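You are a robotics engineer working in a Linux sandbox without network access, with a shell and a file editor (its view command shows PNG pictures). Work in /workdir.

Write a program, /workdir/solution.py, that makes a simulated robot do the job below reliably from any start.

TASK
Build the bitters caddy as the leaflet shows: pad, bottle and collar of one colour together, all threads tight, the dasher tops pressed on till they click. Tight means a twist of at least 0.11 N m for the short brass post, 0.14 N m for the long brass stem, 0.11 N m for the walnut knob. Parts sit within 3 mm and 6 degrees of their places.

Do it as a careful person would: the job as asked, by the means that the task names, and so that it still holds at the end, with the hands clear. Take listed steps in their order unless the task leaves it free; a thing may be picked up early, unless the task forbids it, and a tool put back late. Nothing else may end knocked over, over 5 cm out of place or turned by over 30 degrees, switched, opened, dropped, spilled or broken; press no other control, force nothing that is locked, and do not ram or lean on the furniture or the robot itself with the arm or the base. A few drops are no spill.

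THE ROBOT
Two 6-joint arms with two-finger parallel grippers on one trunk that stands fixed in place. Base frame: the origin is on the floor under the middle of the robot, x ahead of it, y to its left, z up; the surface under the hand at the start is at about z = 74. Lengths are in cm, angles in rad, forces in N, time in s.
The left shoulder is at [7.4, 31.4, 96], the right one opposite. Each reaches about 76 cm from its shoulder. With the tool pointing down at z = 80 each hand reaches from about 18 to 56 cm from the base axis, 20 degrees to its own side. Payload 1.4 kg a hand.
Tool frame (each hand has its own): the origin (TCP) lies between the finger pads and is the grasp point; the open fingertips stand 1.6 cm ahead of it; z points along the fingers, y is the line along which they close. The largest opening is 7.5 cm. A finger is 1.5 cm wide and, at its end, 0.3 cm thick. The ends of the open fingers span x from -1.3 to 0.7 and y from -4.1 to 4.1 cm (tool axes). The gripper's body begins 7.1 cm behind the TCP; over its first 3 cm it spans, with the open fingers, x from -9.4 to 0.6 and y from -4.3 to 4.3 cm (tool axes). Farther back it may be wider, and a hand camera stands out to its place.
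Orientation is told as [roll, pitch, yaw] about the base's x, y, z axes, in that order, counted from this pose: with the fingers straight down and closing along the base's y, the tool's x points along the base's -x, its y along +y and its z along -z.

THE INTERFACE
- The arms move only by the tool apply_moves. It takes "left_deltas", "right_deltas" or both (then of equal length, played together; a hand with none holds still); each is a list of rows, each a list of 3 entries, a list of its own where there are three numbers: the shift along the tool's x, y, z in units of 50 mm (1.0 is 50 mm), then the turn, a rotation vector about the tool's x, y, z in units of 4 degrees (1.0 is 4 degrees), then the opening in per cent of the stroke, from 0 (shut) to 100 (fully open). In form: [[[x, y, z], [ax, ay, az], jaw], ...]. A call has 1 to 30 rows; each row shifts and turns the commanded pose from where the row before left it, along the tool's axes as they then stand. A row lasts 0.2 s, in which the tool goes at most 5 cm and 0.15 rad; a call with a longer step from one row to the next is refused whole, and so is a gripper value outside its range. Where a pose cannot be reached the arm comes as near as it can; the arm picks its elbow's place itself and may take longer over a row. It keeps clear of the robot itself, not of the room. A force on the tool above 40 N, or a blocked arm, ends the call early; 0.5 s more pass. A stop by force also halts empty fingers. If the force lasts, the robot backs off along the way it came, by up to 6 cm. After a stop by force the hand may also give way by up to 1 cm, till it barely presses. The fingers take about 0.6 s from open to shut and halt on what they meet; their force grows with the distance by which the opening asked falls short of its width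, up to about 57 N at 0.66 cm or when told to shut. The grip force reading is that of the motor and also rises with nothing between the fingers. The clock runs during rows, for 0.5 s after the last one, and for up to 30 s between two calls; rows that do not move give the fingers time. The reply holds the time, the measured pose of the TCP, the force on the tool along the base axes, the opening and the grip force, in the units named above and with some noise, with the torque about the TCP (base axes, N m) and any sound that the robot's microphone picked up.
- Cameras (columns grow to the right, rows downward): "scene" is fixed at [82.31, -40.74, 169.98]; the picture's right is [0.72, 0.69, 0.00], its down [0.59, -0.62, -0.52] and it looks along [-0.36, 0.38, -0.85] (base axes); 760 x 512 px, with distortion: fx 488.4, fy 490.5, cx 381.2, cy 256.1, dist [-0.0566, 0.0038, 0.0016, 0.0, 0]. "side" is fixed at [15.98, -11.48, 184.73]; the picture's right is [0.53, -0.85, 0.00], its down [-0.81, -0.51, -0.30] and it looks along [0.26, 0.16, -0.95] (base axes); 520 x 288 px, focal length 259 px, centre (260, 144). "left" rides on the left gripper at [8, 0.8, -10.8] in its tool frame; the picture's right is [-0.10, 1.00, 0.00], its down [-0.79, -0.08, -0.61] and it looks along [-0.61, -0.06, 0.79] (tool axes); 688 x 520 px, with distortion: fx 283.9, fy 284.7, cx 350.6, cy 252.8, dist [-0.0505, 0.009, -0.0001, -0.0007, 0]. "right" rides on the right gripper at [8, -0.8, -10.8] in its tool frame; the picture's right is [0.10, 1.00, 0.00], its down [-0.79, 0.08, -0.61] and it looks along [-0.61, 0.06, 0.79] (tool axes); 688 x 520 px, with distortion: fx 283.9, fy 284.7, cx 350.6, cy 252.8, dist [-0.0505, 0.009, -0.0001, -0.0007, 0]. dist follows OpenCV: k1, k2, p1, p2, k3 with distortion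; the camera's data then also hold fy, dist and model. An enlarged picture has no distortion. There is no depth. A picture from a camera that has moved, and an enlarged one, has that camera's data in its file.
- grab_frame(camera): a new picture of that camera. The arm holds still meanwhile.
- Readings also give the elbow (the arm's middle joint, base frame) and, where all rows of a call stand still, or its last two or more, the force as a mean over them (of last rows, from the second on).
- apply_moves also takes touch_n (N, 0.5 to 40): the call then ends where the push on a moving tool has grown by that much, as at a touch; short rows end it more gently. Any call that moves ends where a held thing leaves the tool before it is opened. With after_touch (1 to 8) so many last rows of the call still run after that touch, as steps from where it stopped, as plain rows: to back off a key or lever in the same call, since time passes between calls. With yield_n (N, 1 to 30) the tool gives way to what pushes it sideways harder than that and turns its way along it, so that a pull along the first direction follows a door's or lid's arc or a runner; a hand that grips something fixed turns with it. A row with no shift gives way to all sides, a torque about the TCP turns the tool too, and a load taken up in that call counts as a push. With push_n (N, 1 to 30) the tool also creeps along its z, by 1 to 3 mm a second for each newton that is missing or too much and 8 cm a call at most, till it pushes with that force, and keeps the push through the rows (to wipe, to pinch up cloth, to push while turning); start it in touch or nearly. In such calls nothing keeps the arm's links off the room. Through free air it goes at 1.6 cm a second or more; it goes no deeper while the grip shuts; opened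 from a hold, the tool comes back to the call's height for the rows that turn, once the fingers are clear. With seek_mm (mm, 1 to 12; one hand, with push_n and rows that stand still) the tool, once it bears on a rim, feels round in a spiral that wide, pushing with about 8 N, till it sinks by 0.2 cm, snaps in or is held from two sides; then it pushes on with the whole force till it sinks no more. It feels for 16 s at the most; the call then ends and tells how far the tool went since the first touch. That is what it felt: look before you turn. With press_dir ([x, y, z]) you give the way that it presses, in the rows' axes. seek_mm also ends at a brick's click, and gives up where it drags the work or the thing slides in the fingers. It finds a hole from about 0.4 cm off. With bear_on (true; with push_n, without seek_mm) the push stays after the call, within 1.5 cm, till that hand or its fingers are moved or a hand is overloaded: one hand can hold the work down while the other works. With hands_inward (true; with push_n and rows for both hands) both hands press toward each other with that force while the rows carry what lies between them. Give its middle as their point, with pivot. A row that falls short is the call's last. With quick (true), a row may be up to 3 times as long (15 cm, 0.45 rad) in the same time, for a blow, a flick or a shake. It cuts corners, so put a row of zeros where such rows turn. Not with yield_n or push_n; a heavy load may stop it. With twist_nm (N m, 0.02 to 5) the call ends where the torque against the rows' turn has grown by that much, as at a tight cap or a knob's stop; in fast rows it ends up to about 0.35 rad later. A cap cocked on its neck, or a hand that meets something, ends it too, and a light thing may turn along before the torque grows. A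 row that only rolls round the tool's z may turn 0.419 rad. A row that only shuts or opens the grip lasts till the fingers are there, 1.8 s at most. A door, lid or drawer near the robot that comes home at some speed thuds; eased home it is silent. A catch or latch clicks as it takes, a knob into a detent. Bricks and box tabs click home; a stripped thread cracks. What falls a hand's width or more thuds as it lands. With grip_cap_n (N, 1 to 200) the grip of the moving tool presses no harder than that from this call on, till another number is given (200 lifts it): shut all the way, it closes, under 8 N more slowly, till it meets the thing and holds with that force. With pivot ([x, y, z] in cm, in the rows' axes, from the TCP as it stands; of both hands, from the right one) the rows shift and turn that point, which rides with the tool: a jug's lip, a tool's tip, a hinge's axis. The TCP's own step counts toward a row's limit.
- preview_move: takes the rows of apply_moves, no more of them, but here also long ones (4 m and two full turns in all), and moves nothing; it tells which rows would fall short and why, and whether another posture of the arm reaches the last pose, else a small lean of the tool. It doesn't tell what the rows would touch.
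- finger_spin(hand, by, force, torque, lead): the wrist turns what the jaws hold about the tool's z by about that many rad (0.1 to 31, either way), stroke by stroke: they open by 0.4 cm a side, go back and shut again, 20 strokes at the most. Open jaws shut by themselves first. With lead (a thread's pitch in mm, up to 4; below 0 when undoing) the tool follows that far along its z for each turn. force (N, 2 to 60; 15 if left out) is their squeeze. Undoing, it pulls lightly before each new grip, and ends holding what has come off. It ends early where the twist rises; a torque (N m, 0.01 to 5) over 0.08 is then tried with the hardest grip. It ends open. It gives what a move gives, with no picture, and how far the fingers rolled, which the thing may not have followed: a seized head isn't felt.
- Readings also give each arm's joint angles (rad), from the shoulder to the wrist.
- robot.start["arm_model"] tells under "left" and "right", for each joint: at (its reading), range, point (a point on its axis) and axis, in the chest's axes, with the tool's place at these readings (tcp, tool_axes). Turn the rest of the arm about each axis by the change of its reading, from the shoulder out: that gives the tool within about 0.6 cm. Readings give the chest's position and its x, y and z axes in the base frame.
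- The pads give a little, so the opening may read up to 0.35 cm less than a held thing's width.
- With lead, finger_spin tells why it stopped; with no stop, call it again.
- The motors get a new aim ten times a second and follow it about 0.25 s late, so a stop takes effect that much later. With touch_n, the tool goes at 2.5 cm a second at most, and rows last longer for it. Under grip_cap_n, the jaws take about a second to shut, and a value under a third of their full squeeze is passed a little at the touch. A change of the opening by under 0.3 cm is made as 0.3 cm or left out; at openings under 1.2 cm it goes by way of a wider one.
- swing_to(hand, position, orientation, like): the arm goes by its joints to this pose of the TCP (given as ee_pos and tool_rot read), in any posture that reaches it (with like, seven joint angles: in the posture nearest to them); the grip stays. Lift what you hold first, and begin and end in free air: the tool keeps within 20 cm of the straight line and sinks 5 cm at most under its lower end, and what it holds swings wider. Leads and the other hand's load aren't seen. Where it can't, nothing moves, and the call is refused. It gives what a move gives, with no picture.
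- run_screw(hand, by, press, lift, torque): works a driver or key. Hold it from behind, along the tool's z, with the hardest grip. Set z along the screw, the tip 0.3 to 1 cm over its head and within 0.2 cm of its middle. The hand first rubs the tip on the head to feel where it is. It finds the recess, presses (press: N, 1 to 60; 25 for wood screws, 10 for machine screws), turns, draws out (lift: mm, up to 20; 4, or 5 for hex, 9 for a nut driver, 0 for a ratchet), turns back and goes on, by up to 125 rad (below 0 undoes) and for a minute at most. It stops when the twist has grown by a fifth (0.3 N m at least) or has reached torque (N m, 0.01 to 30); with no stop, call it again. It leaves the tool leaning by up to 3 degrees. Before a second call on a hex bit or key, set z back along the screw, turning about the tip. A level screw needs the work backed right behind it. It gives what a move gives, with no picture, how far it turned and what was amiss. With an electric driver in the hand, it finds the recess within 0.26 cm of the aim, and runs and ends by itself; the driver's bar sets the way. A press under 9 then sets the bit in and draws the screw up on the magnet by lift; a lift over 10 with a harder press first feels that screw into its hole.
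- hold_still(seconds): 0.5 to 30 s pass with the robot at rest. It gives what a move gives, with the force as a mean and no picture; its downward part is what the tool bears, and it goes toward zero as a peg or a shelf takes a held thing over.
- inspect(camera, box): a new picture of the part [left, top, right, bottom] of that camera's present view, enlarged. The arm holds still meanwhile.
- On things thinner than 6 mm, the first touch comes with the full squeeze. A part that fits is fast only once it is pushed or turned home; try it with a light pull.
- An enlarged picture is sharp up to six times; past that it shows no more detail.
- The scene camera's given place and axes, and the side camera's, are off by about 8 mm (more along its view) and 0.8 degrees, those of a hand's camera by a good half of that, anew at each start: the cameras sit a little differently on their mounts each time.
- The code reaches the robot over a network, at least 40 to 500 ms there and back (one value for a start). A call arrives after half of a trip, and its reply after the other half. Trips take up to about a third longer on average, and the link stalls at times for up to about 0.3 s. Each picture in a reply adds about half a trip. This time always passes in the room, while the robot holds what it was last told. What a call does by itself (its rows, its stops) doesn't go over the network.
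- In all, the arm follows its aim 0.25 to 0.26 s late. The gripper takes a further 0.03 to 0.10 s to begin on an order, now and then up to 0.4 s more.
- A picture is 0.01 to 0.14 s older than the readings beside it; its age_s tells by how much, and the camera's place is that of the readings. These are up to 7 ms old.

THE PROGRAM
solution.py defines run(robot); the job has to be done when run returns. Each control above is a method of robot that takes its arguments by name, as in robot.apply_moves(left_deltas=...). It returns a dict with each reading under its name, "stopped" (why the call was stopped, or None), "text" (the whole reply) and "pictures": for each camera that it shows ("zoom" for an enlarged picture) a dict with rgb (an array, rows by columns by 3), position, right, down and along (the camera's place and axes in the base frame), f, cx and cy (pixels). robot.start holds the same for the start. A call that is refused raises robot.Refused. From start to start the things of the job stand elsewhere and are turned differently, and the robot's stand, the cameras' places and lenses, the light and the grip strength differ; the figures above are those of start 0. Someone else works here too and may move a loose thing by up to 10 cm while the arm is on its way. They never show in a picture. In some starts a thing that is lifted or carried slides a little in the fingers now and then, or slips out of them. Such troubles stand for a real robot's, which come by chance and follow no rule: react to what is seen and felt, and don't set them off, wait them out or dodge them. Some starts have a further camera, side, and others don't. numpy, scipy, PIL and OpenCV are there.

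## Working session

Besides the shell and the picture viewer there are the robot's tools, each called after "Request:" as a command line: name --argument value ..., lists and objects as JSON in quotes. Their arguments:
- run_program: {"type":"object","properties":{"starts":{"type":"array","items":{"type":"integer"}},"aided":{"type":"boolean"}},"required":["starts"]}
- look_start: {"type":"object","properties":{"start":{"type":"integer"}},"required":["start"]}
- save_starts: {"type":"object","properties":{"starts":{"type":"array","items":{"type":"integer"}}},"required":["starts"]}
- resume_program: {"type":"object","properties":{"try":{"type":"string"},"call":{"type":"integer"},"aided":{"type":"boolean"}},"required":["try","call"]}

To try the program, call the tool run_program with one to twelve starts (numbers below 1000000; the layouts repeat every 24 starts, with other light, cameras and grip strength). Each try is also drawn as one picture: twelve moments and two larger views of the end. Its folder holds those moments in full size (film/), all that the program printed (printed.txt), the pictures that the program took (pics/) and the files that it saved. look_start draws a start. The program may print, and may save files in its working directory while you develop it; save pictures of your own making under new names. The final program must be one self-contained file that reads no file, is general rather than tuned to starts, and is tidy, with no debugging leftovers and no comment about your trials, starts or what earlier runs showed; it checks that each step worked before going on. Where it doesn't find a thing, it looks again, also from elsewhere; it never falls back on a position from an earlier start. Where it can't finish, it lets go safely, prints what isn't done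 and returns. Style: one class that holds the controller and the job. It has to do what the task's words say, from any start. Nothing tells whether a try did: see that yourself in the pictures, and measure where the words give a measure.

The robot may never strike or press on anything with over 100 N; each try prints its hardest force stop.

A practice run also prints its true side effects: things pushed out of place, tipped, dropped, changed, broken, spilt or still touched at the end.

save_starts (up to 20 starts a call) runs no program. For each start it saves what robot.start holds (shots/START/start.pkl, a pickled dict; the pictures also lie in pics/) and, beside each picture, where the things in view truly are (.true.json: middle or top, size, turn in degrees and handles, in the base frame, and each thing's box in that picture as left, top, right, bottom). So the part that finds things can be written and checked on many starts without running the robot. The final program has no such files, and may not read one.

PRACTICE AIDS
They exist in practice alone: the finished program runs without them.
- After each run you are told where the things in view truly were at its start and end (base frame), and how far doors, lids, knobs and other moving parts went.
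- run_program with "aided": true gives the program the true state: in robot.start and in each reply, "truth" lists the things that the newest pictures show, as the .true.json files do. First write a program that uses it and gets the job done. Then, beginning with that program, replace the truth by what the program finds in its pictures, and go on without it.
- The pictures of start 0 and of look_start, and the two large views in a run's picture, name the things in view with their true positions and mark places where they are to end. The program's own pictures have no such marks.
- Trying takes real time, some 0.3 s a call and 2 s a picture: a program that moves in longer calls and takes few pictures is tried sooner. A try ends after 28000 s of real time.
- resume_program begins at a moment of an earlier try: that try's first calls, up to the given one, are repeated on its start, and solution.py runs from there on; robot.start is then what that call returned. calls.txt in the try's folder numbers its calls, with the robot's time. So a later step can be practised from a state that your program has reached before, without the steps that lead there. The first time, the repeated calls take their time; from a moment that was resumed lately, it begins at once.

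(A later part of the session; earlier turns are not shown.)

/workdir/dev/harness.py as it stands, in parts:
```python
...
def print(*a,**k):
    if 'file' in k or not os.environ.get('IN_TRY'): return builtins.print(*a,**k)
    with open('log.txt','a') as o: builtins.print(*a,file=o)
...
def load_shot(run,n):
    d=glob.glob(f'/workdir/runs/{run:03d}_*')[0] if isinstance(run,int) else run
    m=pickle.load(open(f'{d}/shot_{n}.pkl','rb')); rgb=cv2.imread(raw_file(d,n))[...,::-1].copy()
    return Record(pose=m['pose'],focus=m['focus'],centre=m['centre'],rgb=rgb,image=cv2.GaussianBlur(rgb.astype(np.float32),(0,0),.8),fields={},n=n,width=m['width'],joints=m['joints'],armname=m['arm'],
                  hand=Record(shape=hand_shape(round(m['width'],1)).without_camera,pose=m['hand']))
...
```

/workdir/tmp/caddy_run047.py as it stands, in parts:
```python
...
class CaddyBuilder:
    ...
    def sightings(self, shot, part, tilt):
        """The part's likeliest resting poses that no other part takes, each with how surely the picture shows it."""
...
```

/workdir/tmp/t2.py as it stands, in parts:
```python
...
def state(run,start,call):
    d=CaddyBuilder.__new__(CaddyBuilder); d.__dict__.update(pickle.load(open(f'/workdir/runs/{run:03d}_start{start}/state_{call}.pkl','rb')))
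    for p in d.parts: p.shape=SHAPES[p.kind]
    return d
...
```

```bash
cd /workdir; cat src/40_sight.py; cat dev/harness.py; cat dev/ed.py; cat dev/final.py; cat tmp/dropper.py tmp/driver.py
```

```text
    # ---- Sight ----

    @staticmethod
    def camera_pose(picture):
        axes = np.column_stack([picture["right"], picture["down"], picture["along"]])
        return pose(picture["position"], Rotation.from_matrix(axes).as_rotvec())

    def look(self, arm, points, margin):
        """An enlarged picture of these points, with a margin in cm, from the hand's camera."""
        lens = Record(pose=self.tool(arm) @ arm.mount, focus=arm.lens["f"], centre=[arm.lens["cx"], arm.lens["cy"]])
        pixels = project(lens, points)
        border = margin * lens.focus / norm(points.mean(0) - lens.pose[:3, 3])
        half = np.array(arm.size) * np.clip(((np.ptp(pixels, axis=0) / 2 + border) / arm.size).max(), 1 / 12, 0.5)
        middle = np.clip((pixels.min(0) + pixels.max(0)) / 2, half, arm.size - half)
        box = np.r_[middle - half, middle + half].round().astype(int).tolist()
        picture = self.robot.inspect(camera=arm.name, box=box)["pictures"]["zoom"]
        arm.joints = joints_for(arm.read, self.camera_pose(picture) @ inv(arm.read_mount), arm.joints)[0]
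        return Record(pose=self.tool(arm) @ arm.mount, focus=picture["f"], rgb=picture["rgb"], arm=arm,
                      centre=np.array([picture["cx"], picture["cy"]]) - 0.5, fields={},
                      image=cv2.GaussianBlur(picture["rgb"].astype(np.float32), (0, 0), 0.8),
                      hand=Record(shape=hand_shape(round(arm.width, 1)).without_camera, pose=self.tool(arm)))

    @staticmethod
    def tinted(shot, colour, richness=1.0):
        """One where the picture has this colour (or everywhere, for no colour), and zero elsewhere."""
        if colour is None:
            return np.ones(shot.image.shape[:2], np.float32)
        hue, spread, saturation = HUES[colour]
        hsv = cv2.cvtColor(shot.image / 255, cv2.COLOR_RGB2HSV)
        return np.float32((abs((hsv[..., 0] - hue + 180) % 360 - 180) < spread)
                          & (hsv[..., 1] > richness * saturation) & (hsv[..., 2] > 0.1))

    def outline(self, shot, shape, frame, count, covers=()):
        """Points on the edges of a shape, or a group, that the picture should show, their pixels and normals."""
        if hasattr(shape, "members"):
            group = [Record(shape=part.shape, pose=frame @ part.place) for part in shape.members]
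            return [np.vstack(column) for column in zip(*(
                self.outline(shot, one.shape, one.pose, int(count * min(one.shape.radius / 8, 1)),
                             [other for other in [*covers, *group] if other is not one]) for one in group))]
        eye = moved(inv(frame), [shot.pose[:3, 3]])[0]
        starts, ends, one, other = shape.edges.transpose(1, 0, 2)
        facing = ((eye - starts) * one).sum(1) > 0, ((eye - starts) * other).sum(1) > 0
        shown = (facing[0] != facing[1]) | ((one * other).sum(1) < 0.93) & (facing[0] | (len(shape.holes) > 0))
        points, ways = along_edges(starts[shown], ends[shown], count)
        seen = ~hidden(shape, points, eye)
        points, ways = moved(frame, points[seen]), ways[seen] @ frame[:3, :3].T
        pixels, seen = project(shot, points), in_view(shot, points, covers)
        normals = (project(shot, points + 0.01 * ways) - pixels)[:, ::-1] * [1, -1]
        return points[seen], pixels[seen], normals[seen] / norm(normals[seen], axis=1, keepdims=True)

    def scan(self, shot, shape, frame, shifts, step, covers=()):
        """How well the shape's outline matches the picture's edges at each of these shifts."""
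        points, _, normals = self.outline(shot, shape, frame, 200, covers)
        if len(points) < 20:
            return np.zeros(len(shifts))
        blur = max(1, round(0.6 * step * shot.focus / norm(frame[:3, 3] - shot.pose[:3, 3])))
        if blur not in shot.fields:
            smooth = cv2.GaussianBlur(shot.image, (0, 0), blur)
            slopes = (cv2.Scharr(smooth, -1, 1, 0) + 1j * cv2.Scharr(smooth, -1, 0, 1)) * blur / 32
            field = (slopes ** 2).sum(2) / ((abs(slopes) ** 2).sum(2) + 30)
            shot.fields[blur] = np.dstack([field.real, field.imag]).astype(np.float32)
        doubled = (normals @ [1, 1j]) ** 2
        found = sample(shot.fields[blur], project(shot, points + shifts[:, None]))
        return (found[..., 0] @ doubled.real + found[..., 1] @ doubled.imag) / len(points)

    @staticmethod
    def edge_offsets(shot, pixels, normals, reach):
        """How far along each normal the likeliest edge lies, and how clear it is."""
        steps = np.arange(-reach - 1, reach + 1.01, 0.5)
        lines, sideways = pixels[:, None] + steps[:, None] * normals[:, None], (normals[:, ::-1] * [1, -1])[:, None]
        levels = np.mean([sample(shot.image, lines + side * sideways) for side in (-3, -1.5, 0, 1.5, 3)], 0)
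        slopes = norm(levels[:, 2:] - levels[:, :-2], axis=2)
        before, here, after, steps = slopes[:, :-2], slopes[:, 1:-1], slopes[:, 2:], steps[2:-2]
        clear = here ** 2 / (here ** 2 + 25) * (here >= before) * (here >= after)
        best = np.arange(len(pixels)), (clear * here ** 0.3 * np.exp(-0.8 * (steps / reach) ** 2)).argmax(1)
        fine = 0.25 * (before - after)[best] / np.minimum((before - 2 * here + after)[best], -1e-6)
        return steps[best[1]] + fine.clip(-0.25, 0.25), clear[best]

    def fit(self, shot, shape, frame, doubt, covers=(), about=None, start=None, reaches=(6, 4, 2.5, 1.5)):
        """The pose at which the shape's edges lie on the picture's, and the share of them that do.

        The frame is the pose expected, and doubt its six spreads, along the axes of the frame "about".
        """
        about = pose(frame[:3, 3]) if about is None else about
        change = np.zeros(6) if start is None else difference(np.eye(4), inv(about) @ start @ inv(frame) @ about)
        firmness = np.diag(np.array(doubt, float) ** -2)
        for reach in reaches:
            now = about @ pose(change[:3], change[3:]) @ inv(about) @ frame
            points, pixels, normals = self.outline(shot, shape, now, 500, covers)
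            if len(points) < 25:
                return frame, 0
            offsets, clear = self.edge_offsets(shot, pixels, normals, reach)
            nudged = change + 1e-4 * np.eye(6)
            nudged = moved(about @ pose(nudged[:, :3], nudged[:, 3:]) @ inv(about) @ frame @ inv(now), points)
            slopes = ((project(shot, nudged) - pixels) * normals).sum(2) / 1e-4
            step = np.zeros(6)
            for softness in np.geomspace(reach, max(0.4, reach / 5), 6):
                weighted = slopes * 0.5 * clear / (1 + ((offsets - step @ slopes) / softness) ** 2)
                step = np.linalg.solve(weighted @ slopes.T + firmness, weighted @ offsets - firmness @ change)
            change += step
        share = np.mean((abs(offsets - step @ slopes) < 0.9) * clear)
        return about @ pose(change[:3], change[3:]) @ inv(about) @ frame, share

    def locate(self, shot, shape, frame, span, doubt, covers=(), about=None, plane=None):
        """Fits from the three likeliest places up to span away: across the view, or along the axes of a plane."""
        step = max(span / 25, 2.5 * norm(frame[:3, 3] - shot.pose[:3, 3]) / shot.focus)
        plane = shot.pose[:3, :2].T if plane is None else plane
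        shifts = grid(*[np.arange(-span, span + step / 2, step)] * 2) @ plane
        scores = self.scan(shot, shape, frame, shifts, step, covers) * (1 - 0.1 * (norm(shifts, axis=1) / span) ** 2)
        return [self.fit(shot, shape, frame, doubt, covers, about, pose(shifts[best]) @ frame)
                for best in itertools.islice(peaks(scores, shifts, 2.5 * step), 3)]

    def known(self, *ignored):
        return [part for part in self.parts if part.pose is not None and all(part is not one for one in ignored)]

    def compare(self, shot, part, frame, span, doubt, turns=NUDGES):
        """The pose near this one at which the picture shows the part, and how surely (about 1 if plainly)."""
        def filled(seen, points, unseen=0):
            points = moved(seen, points)
            points = points[in_view(shot, points, covers)]
            return sample(tinted, project(shot, points)).mean() + 0.01 if len(points) else unseen

        def coloured(seen):
            core = filled(seen, part.shape.cloud * [0.8, 0.8, 1])
            if part.kind == "bottle" and lies(seen):  # its neck tells which way round it lies
                neck, beside = grid([0], [-0.5, 0, 0.5], [9, 9.7, 10.4]), grid([0], [-1.6, 1.6], [9.4, 10, 10.6])
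                return min(0.9, core / 0.7, 2 * filled(seen, neck, 1), 2 - 2 * filled(seen, beside))
            if lies(seen):
                return min(1, core / 0.9) if part.colour else 0.85
            return min(1, core / (0.3 if part.colour != "brass" else 0.01 if part.on else 0.5))

        tinted = cv2.dilate(self.tinted(shot, part.colour), np.ones((7, 7)))
        covers, middle = [shot.hand, *self.known(part)], pose(moved(frame, [part.shape.middle])[0])
        starts = middle @ spin(Z, turns if lies(frame) else [0]) @ inv(middle) @ frame
        return surest((seen, share * coloured(seen) / KINDS[part.kind].clear) for start in starts
                      for seen, share in self.locate(shot, part.shape, start, span, doubt, covers, middle, LEVEL))

    def sight_caddy(self, shot, span=0.7, turns=(0,)):
        """Corrects the pose of all that is built so far, as one thing, and tells whether the picture shows it."""
        caddy = Record(members=[part for part in self.parts if part.done])
        covers = [shot.hand, *self.known(*caddy.members)]
        doubt, about = [span, span, 0.25, 0.01, 0.01, 0.05], pose(self.base.pose[:3, 3] + 5 * Z)
        seen, share = self.fit(shot, caddy, self.base.pose, doubt, covers, about, reaches=(9, 6, 4, 2.5, 1.5))
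        for turn in turns:
            if share < 0.55:
                found = self.locate(shot, caddy, self.base.pose @ spin(Z, turn), span, doubt, covers, about, LEVEL)
                seen, share = surest([(seen, share), *found])
        self._sure = share
        if share > 0.3:
            shift = seen @ inv(self.base.pose)
            for part in self.known():
                part.pose = seen @ part.place if part.done else shift @ part.pose if part.on else part.pose
        return share > 0.3

    def view(self, arm, point, distance, turn=0.0, lean=0.0, lowest=TRAY + 4):
        """Takes the camera to see a point clear of the fingers, as near to this turn and lean as can be."""
        extras = grid(np.arange(8) * 0.12, [0, 0.3, 0.6], [0, 0.12, 0.24])
        spots = arm.mount[:3, 3] + np.outer(distance * (1 - extras[:, 2]), [-0.27, 0, 0.963])
        tools = aimed(point, self.bearing(arm, point) + turn * (1 - extras[:, 1]), lean + extras[:, 0], spots)
        joints, costs = self.rate(arm, tools, STROKE, self.obstacles(arm), lowest)
        costs += extras @ [3, 3, 6]
        if np.isfinite(costs.min()):
            self.travel(arm, joints[costs.argmin()])
        return np.isfinite(costs.min())

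    @staticmethod
    def bearing(arm, point):
        return np.arctan2(point[1] - arm.shoulder[1], point[0] - arm.shoulder[0])

    # ---- Calibration ----

    def sight_fingers(self, arm):
        """Finds where the camera sits on the hand from the fingertips in its picture."""
        tips = hand_shape(round(arm.width, 2), True)
        shot = self.look(arm, moved(self.tool(arm), tips.cloud), 1.3)
        starts = pose(np.outer(np.arange(-1, 1.1, 0.4), shot.pose[:3, 2])) @ shot.hand.pose
        seen, share = surest(surest(self.locate(shot, tips, start, 1.3, [0.5] * 3 + [0.004] * 3)) for start in starts)
        if share > 0.3:
            arm.mount = arm.finger_mount = inv(seen) @ shot.pose
        return share > 0.3

    def pads_in(self, shot):
        """The base's rough pose from its blue, green and red pads, or None."""
        colours = list(POCKETS)[:3]
        pads = np.array([(*POCKETS[colour], 1.4) for colour in colours])
        corners = (pads - pads.mean(0)) @ [1, 1j, 0]
        spots = {colour: [] for colour in colours}
        for colour, richness in itertools.product(colours, (1, 0.6)):
            mask = self.tinted(shot, colour, richness).astype(np.uint8)
            _, _, stats, middles = cv2.connectedComponentsWithStats(mask)
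            spots[colour] += [middles[n] for n in np.argsort(-stats[:, 4])[:7] if n and stats[n, 4] > 60]
        least, rough, chosen = 1, None, None
        for pixels in itertools.product(*spots.values()):
            rays = np.c_[(pixels - shot.centre) / shot.focus, np.ones(3)] @ shot.pose[:3, :3].T
            flat = (shot.pose[:3, 3] + rays * (TABLE + 1.4 - shot.pose[2, 3]) / rays[:, 2:]) @ [1, 1j, 0]
            ratios = (flat - flat.mean()) / corners
            misfit = ratios.std() / 0.25 + abs(abs(ratios.mean()) - 1) / 0.6
            if misfit < least:
                middle = flat.mean() - ratios.mean() * (pads.mean(0) @ [1, 1j, 0])
                least, chosen = misfit, pixels
                rough = pose([middle.real, middle.imag, TABLE], Z * np.angle(ratios.mean()))
        if rough is None:
            return None
        change = least_squares(lambda x: np.append(project(shot, moved(rough @ pose(x[:3], x[3:]), pads)) - chosen,
                                                   x[3:5] * 40), np.zeros(6)).x
        return rough @ pose(change[:3], change[3:])

    def sight_base(self, arm, point, distance, turn, lean, margin, lowest=TRAY + 6):
        """Looks for the empty base near a point, and keeps the view for the calibration."""
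        if not self.view(arm, point, distance, turn, lean, lowest):
            return False
        shot = self.look(arm, point + grid([-7, 7], [-7, 7], [0]), margin)
        rough = self.pads_in(shot)
        if rough is None:
            return False
        seen, share = self.fit(shot, SHAPES["base"], rough, [2] * 3 + [0.1] * 3, [shot.hand],
                               reaches=(14, 9, 6, 4, 2.5, 1.5))
        if share < 0.5:
            return False
        if self.base.pose is None:
            self.base.pose = seen
        elif len(arm.views) > 2 and arm.views[-1][2] == self.stands:
            self.stands += int(norm(difference(seen, self.base.pose) * [1, 1, 0, 0, 0, 15]) > 2)
        arm.views.append((arm.joints, inv(shot.pose) @ seen, self.stands))
        self.calibrate()
        return True

    def calibrate(self):
        """Fits joint offsets, foot and camera of both arms, and the base's stands, to all views of the base."""
        spreads = np.r_[0.02, 0.02, 0.02, 0.06, 0.06, 0.06, 1, 1, 1, 0.008, 0.008, 0.008, 0.06, 0.06, 0.06]

        def model(arm, x):
            chain = Record(**vars(arm.read))
            chain.rest, chain.foot = chain.rest - x[:6], pose(x[6:9]) @ chain.foot
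            return chain, pose(x[12:], x[9:12]) @ arm.finger_mount

        def stand(x):
            flat = x[30:].reshape(-1, 3)
            return pose(flat * [1, 1, 0] + TABLE * Z, flat * Z)

        def misfits(x):
            rows = [x[:30] / np.tile(spreads, 2)]
            for arm, own in zip(self.arms, (x[:15], x[15:30])):
                chain, mount = model(arm, own)
                if arm.views:
                    joints, seen, stands = map(np.array, zip(*arm.views))
                    rows.append(difference(stand(x)[stands], kinematics(chain, joints)[0] @ mount @ seen)
                                / ([0.04] * 3 + [0.003] * 3))
            return np.concatenate(rows, axis=None)

        guess = np.zeros(33 + 3 * self.stands)
        for arm in self.arms:
            for joints, seen, number in arm.views:
                seen = kinematics(arm.true, joints)[0] @ arm.mount @ seen
                guess[30 + 3 * number:33 + 3 * number] = *seen[:2, 3], np.arctan2(seen[1, 0], seen[0, 0])
        for loss, scale in (("linear", 1), ("soft_l1", 2), ("cauchy", 5)):
            guess = least_squares(misfits, guess, loss=loss, f_scale=scale, x_scale="jac", max_nfev=25).x
        for arm, own in zip(self.arms, (guess[:15], guess[15:30])):
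            arm.true, arm.mount = model(arm, own)
        self.base.pose = stand(guess)[-1]
        self._cal = Record(x=guess, fun=misfits(guess))

import sys,pickle,os,time,traceback,glob
sys.path.insert(0,'/workdir/dev')
os.environ.setdefault('OMP_NUM_THREADS','1'); os.environ.setdefault('OPENBLAS_NUM_THREADS','1')
import caddy
from caddy import *
cv2.setNumThreads(1)
np.set_printoptions(precision=3, suppress=True, linewidth=200)
import builtins
def print(*a,**k):
    if 'file' in k or not os.environ.get('IN_TRY'): return builtins.print(*a,**k)
    with open('log.txt','a') as o: builtins.print(*a,file=o)
caddy.print=lambda *a: None if a[0].startswith("Setback") else (print(*a),builtins.print(*a))
class Tap:
    def __init__(s,robot,n=0): os.environ['IN_TRY']='1'; s._r=robot; s.n=n; s.start=robot.start; s.Refused=robot.Refused; s.truth=robot.start.get('truth'); s.log=[]
    def __getattr__(s,k):
        f=getattr(s._r,k)
        def g(**a):
            r=f(**a); s.n+=1
            if r.get('truth'): s.truth=r['truth']
            if r.get('stopped'): print(f'[{s.n}] STOPPED',r['stopped'][:200])
            extra=[l for l in r['text'].split('\n') if not l.startswith(('left_','right_','chest','time','stops so far','left joints','right joints')) and l.strip()] if 'time' in r else []
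            if extra and not r.get('stopped'): print(f'[{s.n}]',' | '.join(extra)[:300])
            if 'time' in r:
                h=a.get('hand') or ('left' if 'left_deltas' in a else 'right')
                with open('trace.txt','a') as o: print(s.n,k[:5],h[0],len(a.get(h+'_deltas',[])),'t',r['time'],r[h+'_ee_pos'],r[h+'_tool_rot'],'w',r[h+'_grip_width'],r[h+'_grasp_force'],'F',r.get(h+'_mean force',r[h+'_contact_force']),r[h+'_moment'],*extra,file=o)
            return r
        return g
def vec(T): return np.r_[T[:3,3],np.degrees(Rotation.from_matrix(T[:3,:3]).as_rotvec())]
def dif(A,B): d=difference(A,B); return np.r_[d[:3],np.degrees(d[3:])]
class Dev(CaddyBuilder):
    DRAW=True; KEEP=False
    def __init__(s,robot,state=None):
        if state:
            run,start,call=state; f=f"/workdir/runs/{run:03d}_start{start}/state_{call}.pkl"
            s.__dict__.update(pickle.load(open(f,'rb'))); s.robot=Tap(robot,call)
            for p in s.parts:
                p.shape=SHAPES[p.kind]; p.__dict__.setdefault('hemmed',False)
            s.base.done=True; s.__dict__.setdefault('chance',np.random.default_rng(0)); s.setbacks=0
        else: super().__init__(Tap(robot))
        s._drawn={}
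    def say(s,*a):
        with open('log.txt','a') as o: print(f'[{s.robot.n}]',*a,file=o)
    def mark(s,name=''):
        d={k:v for k,v in s.__dict__.items() if k not in('robot','_drawn')}; d['reply']=dict(s.reply,pictures=None)
        pickle.dump(d,open(f'state_{s.robot.n}.pkl','wb')); s.say('=====',name,f't={s.reply["time"]:.0f} cpu={time.process_time():.0f}')
    def look(s,*a,**k):
        sh=super().look(*a,**k); sh.n=s.robot.n
        pickle.dump(dict(pose=sh.pose,focus=sh.focus,centre=sh.centre,hand=sh.hand.pose,width=sh.arm.width,arm=sh.arm.name,joints=sh.arm.joints),open(f'shot_{sh.n}.pkl','wb')); return sh
    def fit(s,shot,shape,frame,doubt,covers=(),*a,**k):
        T,share=super().fit(shot,shape,frame,doubt,covers,*a,**k)
        s._share=share
        if not getattr(s,'_in',0): s.draw(shot,shape,T,share,covers)
        return T,share
    def locate(s,shot,shape,frame,span,doubt,covers=(),*a,**k):
        s._in=1; r=super().locate(shot,shape,frame,span,doubt,covers,*a,**k); s._in=0; s.draw(shot,shape,*surest(r),covers); return r
    def draw(s,shot,shape,T,share,covers):
        if s.DRAW and share>.15:
            if shot.n not in s._drawn: s._drawn={shot.n:(255*(shot.rgb/255.)**.7).astype(np.uint8)}
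            im=s._drawn[shot.n]; P,uv,n=s.outline(shot,shape,T,250,covers)
            if len(uv):
                for u in uv: cv2.circle(im,tuple(np.round(u*16).astype(int).tolist()),14,(255,0,255),-1,cv2.LINE_AA,4)
                cv2.putText(im,f'{share:.2f}',tuple(np.clip(uv.min(0),15,480).astype(int).tolist()),0,.5,(255,255,0),1)
            cv2.imwrite(f'fit_{shot.n:04d}.jpg',im[...,::-1])
    def true(s,name): return [t for t in s.robot.truth if name in t['name']]
def raw_file(d,n):
    ns=sorted(int(f.split('_')[-1][:-4]) for f in glob.glob(d+'/shot_*.pkl')); ps=sorted(glob.glob(d+'/pics/*_zoom.png'),key=lambda f:int(os.path.basename(f).split('_')[0]))
    return ps[ns.index(n)-len(ns)] if n in ns else None
def load_shot(run,n):
    d=glob.glob(f'/workdir/runs/{run:03d}_*')[0] if isinstance(run,int) else run
    m=pickle.load(open(f'{d}/shot_{n}.pkl','rb')); rgb=cv2.imread(raw_file(d,n))[...,::-1].copy()
    return Record(pose=m['pose'],focus=m['focus'],centre=m['centre'],rgb=rgb,image=cv2.GaussianBlur(rgb.astype(np.float32),(0,0),.8),fields={},n=n,width=m['width'],joints=m['joints'],armname=m['arm'],
                  hand=Record(shape=hand_shape(round(m['width'],1)).without_camera,pose=m['hand']))
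def _settle(s,arm,*a):
    e=lambda:(moved(kinematics(arm.true,arm.goal)[0],[PAD])-moved(s.tool(arm),[PAD]))[0]*10
    e0=e(); n=s.robot.n; r=CaddyBuilder.settle(s,arm,*a)
    open('settle.txt','a').write(f'{s.robot.n} {arm.name} {a} {np.round(s.misses,2).tolist()}\n')
    if getattr(s,'VS',0): s.say('settle',e0.round(1),'->',e().round(1),s.robot.n-n,'bias',(arm.bias*1e3).round(0))
    return r
Dev.settle=_settle
NAMES={'post':'post','stem':'stem','knob':'knob','plate':'plate','bottle':'bottle','collar':'collar','top':'dasher'}
def true_parts(truth):
    out=[]
    for t in truth:
        w=t['name'].split(); k=NAMES.get(w[-1])
        if k:
            T=pose([*t['centre'][:2],t['foot_top_z'][0]],Z*np.radians(t['yaw']))
            out.append(Record(kind=k,colour=w[0] if w[0] in POCKETS else None,shape=SHAPES[k],pose=T,placed=False,t=t))
    return out
def report_cal(s):
    print=s.say; r=s._cal; print((r.x[:30].reshape(2,15)*np.r_[[57.3]*6,1,1,1,[57.3]*3,1,1,1]).round(2)); f=r.fun[30:].reshape(-1,6)*([.4]*3+[.172]*3); print('views',[len(a.views) for a in s.arms],'rms',f.std(0).round(2),'max',abs(f).max(0).round(2),'base',vec(s.base.pose))

def _fmt(a):
    if isinstance(a,np.ndarray) and a.shape==(4,4): return vec(a).round(2)
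    if isinstance(a,(float,np.floating)): return round(float(a),2)
    return a
Dev.tell=lambda s,*a: s.say(*map(_fmt,a))
def _sp(s,shot,part,*a,**k):
    T=part.pose; r=CaddyBuilder.sight(s,shot,part,*a,**k); s.say('    saw',part.name,r,round(s._sure,2),dif(T,part.pose).round(2)); return r
def _cmp(s,*a):
    r=CaddyBuilder.compare(s,*a); s._sure=r[1]; return r
def _sh(s,shot):
    T=shot.arm.grasp; r=CaddyBuilder.sight_held(s,shot); s.say('    held',round(s._s,2),dif(T,shot.arm.grasp).round(2),'grasp',vec(shot.arm.grasp).round(1)); return r
def _inst(s,part):
    s.say('install',part.name); CaddyBuilder.install(s,part); s.mark(part.name+' done')
def _rec(s,shots,part,*a):
    D=s.DRAW; s.DRAW=False; CaddyBuilder.recognise(s,shots,part,*a); s.DRAW=D; s.say('  recognise',part.name,None if part.pose is None else vec(part.pose).round(1))
def _surv(s): s.mark('prepared'); report_cal(s); CaddyBuilder.survey(s); s.mark('surveyed')
def _bh(s,arm,part,*a):
    h=CaddyBuilder.best_hold(s,arm,part,*a); T=part.pose@h; s.say('  hold',vec(T)[:3].round(1),'tilt',round(np.degrees(np.arccos(-T[2,2]))),'q',s.reach(arm,T)[0].round(2)); return h
def _regain(s): s.mark('before regain'); CaddyBuilder.regain(s)
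Dev.sight=_sp; Dev.sight_held=_sh; Dev.compare=_cmp; Dev.install=_inst; Dev.recognise=_rec; Dev.survey=_surv; Dev.best_hold=_bh; Dev.regain=_regain
def _sc(s,*a):
    T=s.base.pose; r=CaddyBuilder.sight_caddy(s,*a); s.say('    caddy',r,round(s._sure,2),dif(T,s.base.pose).round(2)); return r
Dev.sight_caddy=_sc
import copy
def _probe(s,arm,seat,label):
    part=arm.held; keep=(arm.grasp,[(p,p.pose) for p in s.parts])
    def off():
        A=part.host.pose@seat; B=s.tool(arm)@arm.grasp; b=s.bearing(arm,A[:3,3]); d=spin(Z,-b)[:3,:3]@(B[:3,3]-A[:3,3]); return (d*10).round(1)
    T=s.tool(arm); b=s.bearing(arm,T[:3,3]); hd=np.arctan2(-T[1,0],-T[0,0])-b
    o=off()
    if s.PROBE:
        shown=np.vstack([moved(s.tool(arm)@arm.grasp,part.shape.cloud),moved(part.host.pose@seat,[-2*Z])]); shot=s.look(arm,shown,3)
        CaddyBuilder.sight_held(s,shot); o1=off(); CaddyBuilder.sight_caddy(s,shot); o2=off()
        s.say('PROBE',label,part.kind,arm.name,'heading',round(np.degrees((hd+np.pi)%(2*np.pi)-np.pi)),'fk',o,'held',o1,'caddy',o2,round(s._s,2),round(s._sure,2))
    else: s.say('PROBE',label,part.kind,arm.name,'heading',round(np.degrees((hd+np.pi)%(2*np.pi)-np.pi)),'fk',o)
    arm.grasp=keep[0]
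    for p,T in keep[1]: p.pose=T
Dev.probe=_probe; Dev.PROBE=False
def resumed(robot,*cands):
    def miss(c):
        r=pickle.load(open(f"/workdir/runs/{c[0]:03d}_start{c[1]}/state_{c[2]}.pkl",'rb'))['reply']
        return abs(r['time']-robot.start['time'])*.05+sum(norm(np.subtract(r[k],robot.start[k])) for k in('left_ee_pos','right_ee_pos'))
    c=min(cands,key=miss); d=Dev(robot,c); d.say('resumed',c,miss(c)); return d
def go_on(d,count=99):
    try:
        for part in [p for p in d.parts if not p.done][:count]: d.persist(d.install,part)
    except Exception: d.say(traceback.format_exc()); builtins.print(traceback.format_exc()[-300:])

class Dropper(Dev):
    """Practice only: lets parts fall from the lift, to exercise the recovery."""
    plan={}
    def pick(s,arm,part,leans):
        todo=s.plan.get(part.name) or s.plan.get(part.kind)
        if not todo: return super().pick(arm,part,leans)
        h,tilt=todo.pop(0)
        if h is None: return super().pick(arm,part,leans)
        s.take_hold(arm,part,leans); part.on,part.missed=False,[]
        T=kinematics(arm.true,arm.goal)[0]
        s.line(arm,pose(h*Z)@T@pose(PAD,tilt*Y)@pose(-PAD),.2)
        s.grip(arm,arm.width+.8)
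        s.line(arm,pose(2.5*Z)@kinematics(arm.true,arm.goal)[0],.3); s.grip(arm,0)
        raise RuntimeError(f'TEST DROP {part.name} {h} {tilt}')

class RandomDropper(Dev):
    """Practice only: lets a few random parts fall at random moments of the lift or the carry."""
    COUNT=2
    def arm_up(s):
        s.rng=np.random.default_rng(int(abs(s.robot.start['left_ee_pos'][0]*1000+s.robot.start['right_ee_pos'][1]*77)))
        idx=s.rng.choice(np.arange(1,len(s.parts)),s.COUNT,replace=False)
        s.todo={int(i):(('lift',s.rng.uniform(2,4.5)) if s.rng.random()<.35 else ('carry',s.rng.uniform(.1,.8))) for i in idx}; s.cut=None
        s.say('plan',{s.parts[i].name+str(i):v for i,v in s.todo.items()})
    def drop(s,arm,what):
        name=arm.held.name; at=(s.tool(arm)@arm.grasp)[:3,3].round(1)
        s.grip(arm,arm.width+.8); s.line(arm,pose(2.5*Z)@kinematics(arm.true,arm.goal)[0],.3); s.grip(arm,0)
        raise RuntimeError(f'TEST DROP {name} {what} at {at}')
    def fetch(s,part):
        arm=super().fetch(part); i=[k for k,p in enumerate(s.parts) if p is part][0]
        if i in s.todo:
            how,x=s.todo.pop(i)
            if how=='lift':
                s.line(arm,pose((x-4.5)*Z)@kinematics(arm.true,arm.goal)[0],.2); s.drop(arm,f'lift {x:.1f}')
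            s.cut=x
        return arm
    def travel(s,arm,goal):
        if s.cut is None or not arm.held: return super().travel(arm,goal)
        x,s.cut=s.cut,None; orig=s.follow
        def part_way(arm,path,*a,**k):
            del s.follow; s.follow(arm,path[:max(1,int(x*len(path)))]); s.drop(arm,f'carry {x:.2f}')
        s.follow=part_way; super().travel(arm,goal)
import os
def P(f): return f if f.startswith('/') else '/workdir/src/'+f
def sub(f,a,b):
    f=P(f); s=open(f).read(); assert s.count(a)>=1,(f,a); open(f,'w').write(s.replace(a,b,1))
def between(f,a,b,new):
    f=P(f); s=open(f).read(); i=s.index(a); j=s.index(b,i+1) if b else len(s); open(f,'w').write(s[:i]+new+s[j:])
def build(): os.system('python3 /workdir/dev/build.py')
import re,ast,sys,builtins
sys.path.insert(0,'/workdir/dev')
from build import build
lines=[l for l in build().split('\n') if not re.search(r'self\.tell\(|self\.probe\(|self\._sure|self\._s |self\.misses|self\._cal',l)]
s='\n'.join(lines).rstrip('\n')+'\n'
out=sys.argv[1] if len(sys.argv)>1 else '/workdir/solution.py'
open(out,'w').write(s)
t=ast.parse(s)
for i,l in enumerate(s.split('\n'),1):
    if len(l)>120: print('long',i,len(l),l.strip()[:70])
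    if l!=l.rstrip(): print('space',i)
loads={n.id for n in ast.walk(t) if isinstance(n,ast.Name) and isinstance(n.ctx,ast.Load)}|{n.attr for n in ast.walk(t) if isinstance(n,ast.Attribute) and isinstance(n.ctx,ast.Load)}
for n in ast.walk(t):
    if isinstance(n,ast.FunctionDef):
        if n.name not in loads and n.name not in('run','__init__'): print('unused def',n.name)
        own={m.id for m in ast.walk(n) if isinstance(m,ast.Name) and isinstance(m.ctx,ast.Load)}
        for m in ast.walk(n):
            if isinstance(m,ast.Name) and isinstance(m.ctx,ast.Store) and m.id not in own and m.id!='_': print('unused local',n.name,m.id)
        for a in n.args.args:
            if a.arg not in own and a.arg!='self': print('unused arg',n.name,a.arg)
    if isinstance(n,ast.Name) and isinstance(n.ctx,ast.Store) and n.id not in loads and n.id!='_': print('unused',n.id)
    if isinstance(n,ast.keyword) and n.arg and n.arg not in loads: print('kw never read',n.arg,end='; ')
print(len(lines),'lines')
import sys; sys.path.insert(0,'/workdir/dev')
from harness import *
def run(robot):
    d=RandomDropper(robot); d.COUNT=4; d.arm_up()
    try: d.build()
    except Exception: d.say(traceback.format_exc()); print(traceback.format_exc()[-300:])
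import sys; sys.path.insert(0,'/workdir/dev')
from harness import *
def run(robot):
    d=Dev(robot)
    try: d.build()
    except Exception: d.say(traceback.format_exc()); print(traceback.format_exc()[-300:])
```

```bash
cd /workdir; cat tmp/t2.py; echo ------; cat tmp/t20.py; echo -----; grep -h SETBACK runs/04[5-7]_start*/log.txt | sed 's/^\[[0-9]*\] //; s/at \[.*//; s/TEST DROP.*/TEST DROP/' | sort | uniq -c | sort -rn
```

```text
import sys; sys.path.insert(0,'/workdir/dev')
from harness import *
def state(run,start,call):
    d=CaddyBuilder.__new__(CaddyBuilder); d.__dict__.update(pickle.load(open(f'/workdir/runs/{run:03d}_start{start}/state_{call}.pkl','rb')))
    for p in d.parts: p.shape=SHAPES[p.kind]
    return d
if __name__=='__main__':
  mode=sys.argv[1]
  for st,call in ((100,496),(123,414),(131,407),(140,432)):
    d=state(37,st,call); part=[p for p in d.parts if p.name=='red bottle'][0]; part.pose=None
    for a in d.arms: a.held=None
    if mode=='free': d.room_for=lambda part,frame:True
    run=f'/workdir/runs/037_start{st}'
    have=sorted(n for n in (int(f.split('_')[-1][:-4]) for f in glob.glob(run+'/shot_*.pkl')) if n>call)[:5]
    for n in have:
        shot=load_shot(run,n); t=time.time()
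        r=sorted(d.sightings(shot,part,True),key=lambda f:-f[1])[:3]
        print(st,n,[(round(float(s),2),moved(T,[part.shape.middle])[0].round(1).tolist(),round(np.degrees(np.arctan2(T[1,2],T[0,2])))) for T,s in r],round(time.time()-t,1))
------
import sys,re; sys.path.insert(0,'/workdir/tmp')
from t2 import *
from multiprocessing import Pool
P=[lathe((1.25, 0), (1.25, 1.18)), lathe((1.25, 1.18), (1.25, 1.49), (0.4, 1.9)),lathe((0.4, 1.9), (0.25, 3))]
M={'old':solid(P),'bore':solid(P,[lathe((0.93,0),(0.93,1.18))])}
def job(a):
    st,call,n,m=a
    d=state(47,st,call); part=[p for p in d.parts if p.kind=='dasher' and not p.done][0]; part.pose=None; part.shape=M[m]
    shot=load_shot(f'/workdir/runs/047_start{st}',n); out=[]; t=time.time()
    for tilt in (0,np.pi/2,2.16):
        r=sorted(d.sightings(shot,part,tilt),key=lambda f:-f[1])
        out.append((round(float(r[0][1]),2),moved(r[0][0],[part.shape.middle])[0].round(1).tolist()) if r else None)
    return f'{st} {n} {m} {out} {time.time()-t:.0f}s'
jobs=[(198,1098,n,m) for n in (1075,1079,1083,1094,1098,1169,1173) for m in M]+[(207,993,n,m) for n in (993,1064,1066,1070,1073,1110,1127,1198) for m in M]
with Pool(12) as p: print('\n'.join(p.map(job,jobs)))
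-----
     70 SETBACK TEST DROP
     22 SETBACK the dasher isn't where it was
     15 SETBACK the fingers rest on something beside the red collar
     12 SETBACK there is no room to put the orange bottle down
      9 SETBACK the orange collar isn't to be found
      9 SETBACK the dasher doesn't go on
      8 SETBACK the plate isn't to be found
      6 SETBACK there is no room to fit the orange bottle
      6 SETBACK the fingers rest on something beside the dasher
      4 SETBACK the arm can't go that way
      2 SETBACK the red collar isn't where it was
      2 SETBACK the knob isn't where it was
      2 SETBACK the fingers missed the green collar
      2 SETBACK the blue collar isn't where it was
      2 SETBACK stopped in row 10 (left hand): the held thing left the tool; the commanded pose is now the measured one
      1 SETBACK the knob hasn't caught its thread
      1 SETBACK the green collar isn't where it was
      1 SETBACK the fingers missed the red collar
      1 SETBACK the brass post isn't where it was
      1 SETBACK the brass post hasn't caught its thread
      1 SETBACK the blue bottle doesn't go on
      1 SETBACK stopped in row 9 (right hand): the held thing left the tool; the commanded pose is now the measured one
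      1 SETBACK stopped in row 9 (left hand): the held thing left the tool; the commanded pose is now the measured one
      1 SETBACK stopped in row 8 (right hand): the held thing left the tool; the commanded pose is now the measured one
      1 SETBACK stopped in row 8 (left hand): the held thing left the tool; the commanded pose is now the measured one
      1 SETBACK stopped in row 6 (right hand): the held thing left the tool; the commanded pose is now the measured one
      1 SETBACK stopped in row 3 (left hand): the arm was blocked; the commanded pose is now the measured one
      1 SETBACK stopped in row 14 (right hand): the held thing left the tool; the commanded pose is now the measured one
      1 SETBACK something is in the hand's way
```

```bash
cd /workdir; grep "SETBACK.*isn't where" runs/03[3-6]_start*/log.txt runs/04[5-7]_start*/log.txt | sed 's/runs.//; s/.log.txt//' | head -120
```

```text
033_start140:[90] SETBACK the brass post isn't where it was
033_start142:[408] SETBACK the plate isn't where it was
033_start143:[89] SETBACK the brass post isn't where it was
033_start152:[90] SETBACK the brass post isn't where it was
033_start152:[139] SETBACK the brass post isn't where it was
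033_start154:[584] SETBACK the orange collar isn't where it was
036_start165:[530] SETBACK the blue collar isn't where it was
036_start168:[542] SETBACK the blue collar isn't where it was
045_start178:[899] SETBACK the knob isn't where it was
045_start181:[792] SETBACK the knob isn't where it was
045_start182:[730] SETBACK the dasher isn't where it was
046_start187:[751] SETBACK the red collar isn't where it was
046_start188:[963] SETBACK the dasher isn't where it was
046_start189:[687] SETBACK the red collar isn't where it was
046_start191:[130] SETBACK the brass post isn't where it was
046_start192:[695] SETBACK the dasher isn't where it was
046_start194:[610] SETBACK the blue collar isn't where it was
047_start198:[1098] SETBACK the dasher isn't where it was
047_start198:[1173] SETBACK the dasher isn't where it was
047_start198:[1248] SETBACK the dasher isn't where it was
047_start198:[1327] SETBACK the dasher isn't where it was
047_start198:[1403] SETBACK the dasher isn't where it was
047_start198:[1477] SETBACK the dasher isn't where it was
047_start198:[1552] SETBACK the dasher isn't where it was
047_start198:[1628] SETBACK the dasher isn't where it was
047_start198:[1701] SETBACK the dasher isn't where it was
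047_start198:[1776] SETBACK the dasher isn't where it was
047_start200:[649] SETBACK the green collar isn't where it was
047_start201:[626] SETBACK the blue collar isn't where it was
047_start201:[1088] SETBACK the dasher isn't where it was
047_start205:[1082] SETBACK the dasher isn't where it was
047_start207:[993] SETBACK the dasher isn't where it was
047_start207:[1127] SETBACK the dasher isn't where it was
047_start207:[1198] SETBACK the dasher isn't where it was
047_start207:[1271] SETBACK the dasher isn't where it was
047_start207:[1345] SETBACK the dasher isn't where it was
047_start207:[1418] SETBACK the dasher isn't where it was
047_start207:[1489] SETBACK the dasher isn't where it was
```

```bash
cd /workdir; cat > tmp/t21.py <<'EOF'
import sys,re; sys.path.insert(0,'/workdir/tmp')
from t2 import *
from multiprocessing import Pool
import subprocess
L=subprocess.getoutput("grep \"SETBACK.*isn't where\" runs/036_start*/log.txt runs/04[5-7]_start*/log.txt").split('\n')
J=[]
for l in L:
    m=re.match(r"runs/(\d+)_start(\d+)/log.txt:\[(\d+)\] SETBACK the (.*) isn't",l); J.append((int(m[1]),int(m[2]),int(m[3]),m[4]))
J=[j for j in J if not(j[1] in(198,207) and j[2]>1300)]
def job(a):
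    run,st,call,name=a
    try: d=state(run,st,call)
    except Exception as e: return f'{a} {e}'
    part=[p for p in d.parts if p.name==name and not p.done][0]
    shot=load_shot(f'/workdir/runs/{run:03d}_start{st}',call); out=[]; t=time.time()
    for tilt in [0]+FALLEN.get(part.kind,[]):
        r=sorted(d.sightings(shot,part,tilt),key=lambda f:-f[1])
        out.append((round(float(r[0][1]),2),round(float(norm(r[0][0][:2,3]-part.last_seen)),1)) if r else None)
    return f'{a} {out} {time.time()-t:.0f}s'
with Pool(2) as p:
    for r in p.imap(job,J): print(r,flush=True)
EOF
timeout 570 python3 tmp/t21.py
```

```text
(36, 165, 530, 'blue collar') [(0.47, 8.4)] 0s
(36, 168, 542, 'blue collar') [None] 0s
(45, 178, 899, 'knob') [(1.0, 5.9), (0.53, 6.6)] 10s
(45, 181, 792, 'knob') [(1.02, 6.0), (0.31, 8.0)] 10s
(45, 182, 730, 'dasher') [(0.24, 1.8), (0.33, 0.8), (0.63, 1.0)] 20s
(46, 187, 751, 'red collar') [(0.1, 7.0)] 0s
(46, 188, 963, 'dasher') [(0.17, 5.6), (0.27, 7.2), (0.23, 2.2)] 18s
(46, 189, 687, 'red collar') [None] 0s
(46, 191, 130, 'brass post') [(0.26, 9.1), (1.04, 11.4)] 3s
(46, 192, 695, 'dasher') [(0.2, 7.4), (0.38, 4.6), (0.6, 7.1)] 19s
(46, 194, 610, 'blue collar') [None] 0s
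(47, 198, 1098, 'dasher') [(0.48, 0.6), (0.37, 0.9), (0.84, 1.1)] 20s
(47, 198, 1173, 'dasher') [(0.48, 0.4), (0.38, 0.9), (0.81, 0.9)] 23s
(47, 198, 1248, 'dasher') [(0.43, 0.4), (0.38, 0.6), (0.85, 0.9)] 21s
(47, 200, 649, 'green collar') [(0.76, 7.5)] 0s
(47, 201, 626, 'blue collar') [(0.6, 5.5)] 0s
(47, 201, 1088, 'dasher') [(0.74, 32.2), (0.66, 1.1), (0.65, 2.3)] 22s
(47, 205, 1082, 'dasher') [(0.34, 0.6), (0.86, 1.0), (0.5, 0.6)] 20s
(47, 207, 993, 'dasher') [(0.38, 0.6), (0.46, 0.5), (0.75, 1.0)] 20s
(47, 207, 1127, 'dasher') [(0.3, 6.4), (0.42, 1.8), (0.68, 2.0)] 20s
(47, 207, 1198, 'dasher') [(0.46, 0.5), (0.42, 0.5), (0.75, 0.5)] 20s
(47, 207, 1271, 'dasher') [(0.49, 0.3), (0.39, 1.0), (0.79, 0.7)] 22s
```

```bash
cd /workdir; for a in "045 182 700 860" "047 201 1040 1200" "047 205 1040 1200" "046 192 660 780"; do set -- $a; echo "== $a"; awk -v a=$3 -v b=$4 -F'[][]' '$2>=a && $2<=b' runs/$1_start$2/log.txt | grep -v "caddy\|PROBE\|saw [a-z]* collar\|saw knob" | head -40; done
```

```text
== 045 182 700 860
[700]     saw dasher True 0.98 [-0.04  0.03  0.04  0.14  0.12 -0.78]
[709]     held 1.0 [ 0.01 -0.02 -0.05  0.05  0.12 -0.01] grasp [   0.1   -0.     2.1   46.5 -173.5   -0.1]
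[709]     saw green bottle True 1.17 [-0.02  0.05 -0.   -0.03  0.02  0.  ]
[712]     saw green bottle True 1.17 [ 0.    0.01 -0.   -0.02 -0.01 -0.  ]
[721] heard: snap
[721]   press 27 True [0.4, -1.4, 19.8]
[725] ===== dasher done t=1649 cpu=71
[725] install dasher
[726]   hold [44.9 45.5 75.8] tilt 0 q [-0.33  0.96  1.31  0.87  1.52 -0.52]
[730]     saw dasher False 0.24 [0. 0. 0. 0. 0. 0.]
[730] SETBACK the dasher isn't where it was
[730] ===== before regain t=1660 cpu=71
[731] install dasher
[733]   recognise dasher None
[735]   recognise dasher [44.8 45.5 73.9  0.3  0.2  0.4]
[736]   hold [44.8 45.5 76. ] tilt 0 q [-0.4   0.99  1.26  0.89  1.53  0.2 ]
[739]     saw dasher True 0.95 [-0.06 -0.4   0.44  0.62  0.65  1.16]
[739]   hold [44.8 45.1 76.4] tilt 1 q [-0.39  0.98  1.26  0.91  1.54  0.23]
[742]     saw dasher True 0.98 [-0.07 -0.01  0.01  0.09  0.13  1.56]
[751]     held 1.01 [ 0.04 -0.02 -0.11 -0.05  0.12 -0.  ] grasp [   0.1   -0.     1.9   46.3 -173.9    0.1]
[751]     saw red bottle True 1.17 [ 0.03 -0.02 -0.   -0.01 -0.02 -0.  ]
[754]     saw red bottle True 1.2 [ 0.    0.   -0.    0.03 -0.02  0.  ]
[764] heard: snap
[764]   press 27 True [1.5, -2.1, 21.3]
[768] ===== dasher done t=1741 cpu=74
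[768] install dasher
[771]   hold [ 32.2 -27.8  75.6] tilt 0 q [-0.02  0.49  2.21  0.42  1.56  0.53]
[774]     saw dasher True 1.0 [ 0.13  0.11  0.18 -0.17  0.31 -0.99]
[774]   hold [ 32.3 -27.7  75.8] tilt 1 q [-0.01  0.49  2.2   0.44  1.56  0.55]
[777]     saw dasher True 0.98 [-0.01 -0.05  0.01  0.01  0.2   0.97]
[787]     held 1.2 [ 0.05 -0.   -0.06  0.07  0.33  0.  ] grasp [   0.1   -0.     2.   -46.5 -173.6    0.1]
[787]     saw orange bottle True 1.42 [ 0.05 -0.05  0.   -0.03 -0.03 -0.  ]
[790]     saw orange bottle True 1.43 [ 0.01 -0.01  0.   -0.03  0.    0.  ]
[798] SETBACK the dasher doesn't go on
[798] ===== before regain t=1815 cpu=77
[799] install dasher
[803]     held 1.2 [-0.01  0.    0.   -0.02 -0.37  0.  ] grasp [  0.1   0.    2.   46.5 173.8   0.1]
[803]     saw orange bottle True 1.46 [-0.02 -0.02  0.   -0.1   0.07 -0.  ]
[806]     saw orange bottle True 1.44 [-0.   -0.01  0.   -0.04 -0.02  0.  ]
[817] heard: snap
== 047 201 1040 1200
[1041]     saw dasher False 0.31 [0. 0. 0. 0. 0. 0.]
[1043]   recognise dasher None
[1045]   recognise dasher [ 39.8  47.3  76.2 -74.8 104.9  40. ]
[1047]     saw dasher False 0.43 [0. 0. 0. 0. 0. 0.]
[1049]   recognise dasher None
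[1051]   recognise dasher None
[1053]   recognise dasher None
[1055]   recognise dasher None
[1057]   recognise dasher None
[1060]   recognise dasher [  35.5  -16.6   75.5 -136.7   47.7   73. ]
[1062]     saw dasher True 0.72 [-0.15 -0.38 -0.35  0.18  0.19 -2.17]
[1063]   hold [ 34.8 -16.4  75.9] tilt 4 q [0.35 0.54 2.08 0.46 1.66 1.06]
[1066]     saw dasher True 0.91 [-0.24  0.22  0.34 -0.01 -0.06  1.83]
[1066]   hold [ 34.5 -16.2  76.3] tilt 4 q [0.36 0.53 2.09 0.46 1.66 1.04]
[1069]     saw dasher True 0.88 [-0.05  0.03  0.09  1.04  1.29  0.27]
[1075]     held 0.89 [-0.01  0.04  0.03  0.08  0.7  -0.16] grasp [ -0.8   0.    0.8  90.9  -0.3 155.2]
[1078]     held 0.87 [ 0.   -0.   -0.01 -0.02 -0.07  0.03] grasp [ -0.8   0.    0.8  90.8  -0.3 155.3]
[1080]   set down [ 0.2   0.23 -0.1   0.    0.37  0.78] [-0.05, 0.13, -0.05]
[1084]   hold [ 30.9 -14.9  76.3] tilt 42 q [0.83 0.47 2.3  0.38 2.34 1.63]
[1088]     saw dasher False 0.59 [0. 0. 0. 0. 0. 0.]
[1088] SETBACK the dasher isn't where it was
[1088] ===== before regain t=2604 cpu=514
[1089] install dasher
[1091]   recognise dasher None
[1093]   recognise dasher None
[1095]   recognise dasher None
[1097]   recognise dasher None
[1099]   recognise dasher None
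[1101]   recognise dasher None
[1103]   recognise dasher None
[1105]   recognise dasher None
[1107]   recognise dasher None
[1110]   recognise dasher None
[1113]   recognise dasher None
[1115]   recognise dasher None
[1118]   recognise dasher None
[1121]   recognise dasher None
[1124]   recognise dasher None
[1126]   recognise dasher None
[1128]   recognise dasher None
== 047 205 1040 1200
[1040]   recognise dasher None
[1042]   recognise dasher None
[1044]   recognise dasher None
[1046]   recognise dasher None
[1048]   recognise dasher None
[1050]   recognise dasher None
[1052]   recognise dasher None
[1052] ===== prepared t=2609 cpu=154
[1052] [[-0.22 -0.35  1.56 -0.54  1.33 -1.69  0.01 -0.15  0.36 -0.15  0.08 -0.02 -0.03  0.01  0.01]
[1052] views [10, 7] rms [0.37 0.63 0.71 0.11 0.13 0.2 ] max [0.74 1.31 1.8  0.23 0.24 0.41] base [ 32.644   0.241  74.072   0.03   -0.01  -44.241]
[1077]   recognise knob [ 47.7 -39.4  74.   -0.3   0.1   1. ]
[1077]   recognise dasher [ 65.3 -24.3  74.1   0.1  -0.   -0.4]
[1077] ===== surveyed t=2646 cpu=162
[1079]   hold [ 64.7 -24.3  76. ] tilt 36 q [0.11 1.09 1.13 0.29 1.65 0.09]
[1082]     saw dasher False 0.22 [0. 0. 0. 0. 0. 0.]
[1082] SETBACK the dasher isn't where it was
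[1082] ===== before regain t=2665 cpu=162
[1083] install dasher
[1085]   recognise dasher None
[1087]   recognise dasher None
[1089]   recognise dasher None
[1091]   recognise dasher None
[1093]   recognise dasher None
[1095]   recognise dasher None
[1097]   recognise dasher None
[1099]   recognise dasher None
[1101]   recognise dasher None
[1104]   recognise dasher None
[1107]   recognise dasher None
[1109]   recognise dasher None
[1111]   recognise dasher None
[1114]   recognise dasher None
[1116]   recognise dasher None
[1118]   recognise dasher None
[1120]   recognise dasher None
[1122]   recognise dasher None
[1124]   recognise dasher None
[1126]   recognise dasher None
[1126] ===== prepared t=2756 cpu=177
[1126] [[-0.22 -0.35  1.56 -0.54  1.33 -1.69  0.01 -0.15  0.36 -0.15  0.08 -0.02 -0.03  0.01  0.01]
== 046 192 660 780
[662]   hold [45.2 48.7 76.3] tilt 1 q [-0.4   0.96  1.29  0.81  1.51 -0.45]
[675]     held 1.03 [-0.02 -0.01 -0.06  0.12  2.13  0.  ] grasp [  -0.    -0.     1.7   -0.1 -178.    -0.1]
[675]     saw orange bottle True 1.01 [ 0.02  0.06  0.   -0.   -0.04  0.  ]
[678]     saw orange bottle True 0.86 [ 0.03  0.18 -0.   -0.04  0.09  0.  ]
[689]   confirm [  0.14  -0.22   0.03  -0.09   0.96 120.44]
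[689] ===== orange collar done t=1714 cpu=70
[689] install dasher
[692]   hold [ 35.4 -24.2  75.9] tilt 0 q [0.08 0.61 2.   0.6  1.56 0.63]
[695]     saw dasher False 0.14 [0. 0. 0. 0. 0. 0.]
[695] SETBACK the dasher isn't where it was
[695] ===== before regain t=1732 cpu=70
[696] install dasher
[698]   recognise dasher [ 37.8 -33.1  73.7  -0.1   0.3   0.8]
[699]   hold [ 37.8 -33.1  75.8] tilt 0 q [-0.1   0.7   1.84  0.67  1.56 -0.1 ]
[702]     saw dasher True 0.9 [-0.34  0.03  0.03 -0.77  0.46  1.05]
[702]   hold [ 37.5 -33.1  75.8] tilt 1 q [-0.1   0.69  1.85  0.67  1.58 -0.11]
[705]     saw dasher True 0.93 [-0.09  0.03  0.06 -0.19  0.63 -0.95]
[714]     held 0.95 [-0.11  0.03  0.09  0.12 -0.35 -0.  ] grasp [ -0.1   0.    2.1  -0.4 179.4   0. ]
[714]     saw blue bottle True 1.24 [-0.04 -0.01  0.   -0.01  0.07 -0.  ]
[717]     saw blue bottle True 1.25 [-0.03 -0.01  0.    0.    0.04  0.  ]
[728] heard: snap
[728]   press 27 True [1.7, 2.1, 23.1]
[732] ===== dasher done t=1821 cpu=74
[732] install dasher
[733]   hold [ 43.9 -26.1  75.9] tilt 0 q [ 0.12  0.87  1.5   0.84  1.56 -0.38]
[737]     saw dasher True 1.01 [-0.43  0.3   0.22 -0.94  0.44  1.54]
[737]   hold [ 43.5 -25.7  76.2] tilt 1 q [ 0.14  0.86  1.51  0.85  1.58 -0.39]
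[740]     saw dasher True 1.06 [ 0.03 -0.03  0.06 -0.03  0.   -0.46]
[749]     held 1.06 [ 0.    0.03  0.01 -0.05  0.34  0.  ] grasp [   0.1    0.     2.    46.6 -173.7   -0.2]
[749]     saw green bottle True 1.16 [-0.01 -0.17  0.   -0.05 -0.14 -0.  ]
[752]     saw green bottle True 1.26 [ 0.   -0.01  0.   -0.   -0.02 -0.  ]
[760] heard: snap
[760]   press 19 True [1.2, 2.5, 15.3]
[764] ===== dasher done t=1895 cpu=76
[764] install dasher
[767]   hold [25.8 39.7 75.1] tilt 0 q [-0.54  0.37  2.43  0.25  1.5   0.26]
[770]     saw dasher True 0.98 [-0.04 -0.09  0.58 -0.17  1.32  0.32]
[770]   hold [25.8 39.7 75.7] tilt 1 q [-0.53  0.36  2.4   0.3   1.51  0.28]
[773]     saw dasher True 0.87 [-0.05  0.02  0.05  0.1   0.31 -1.24]
```

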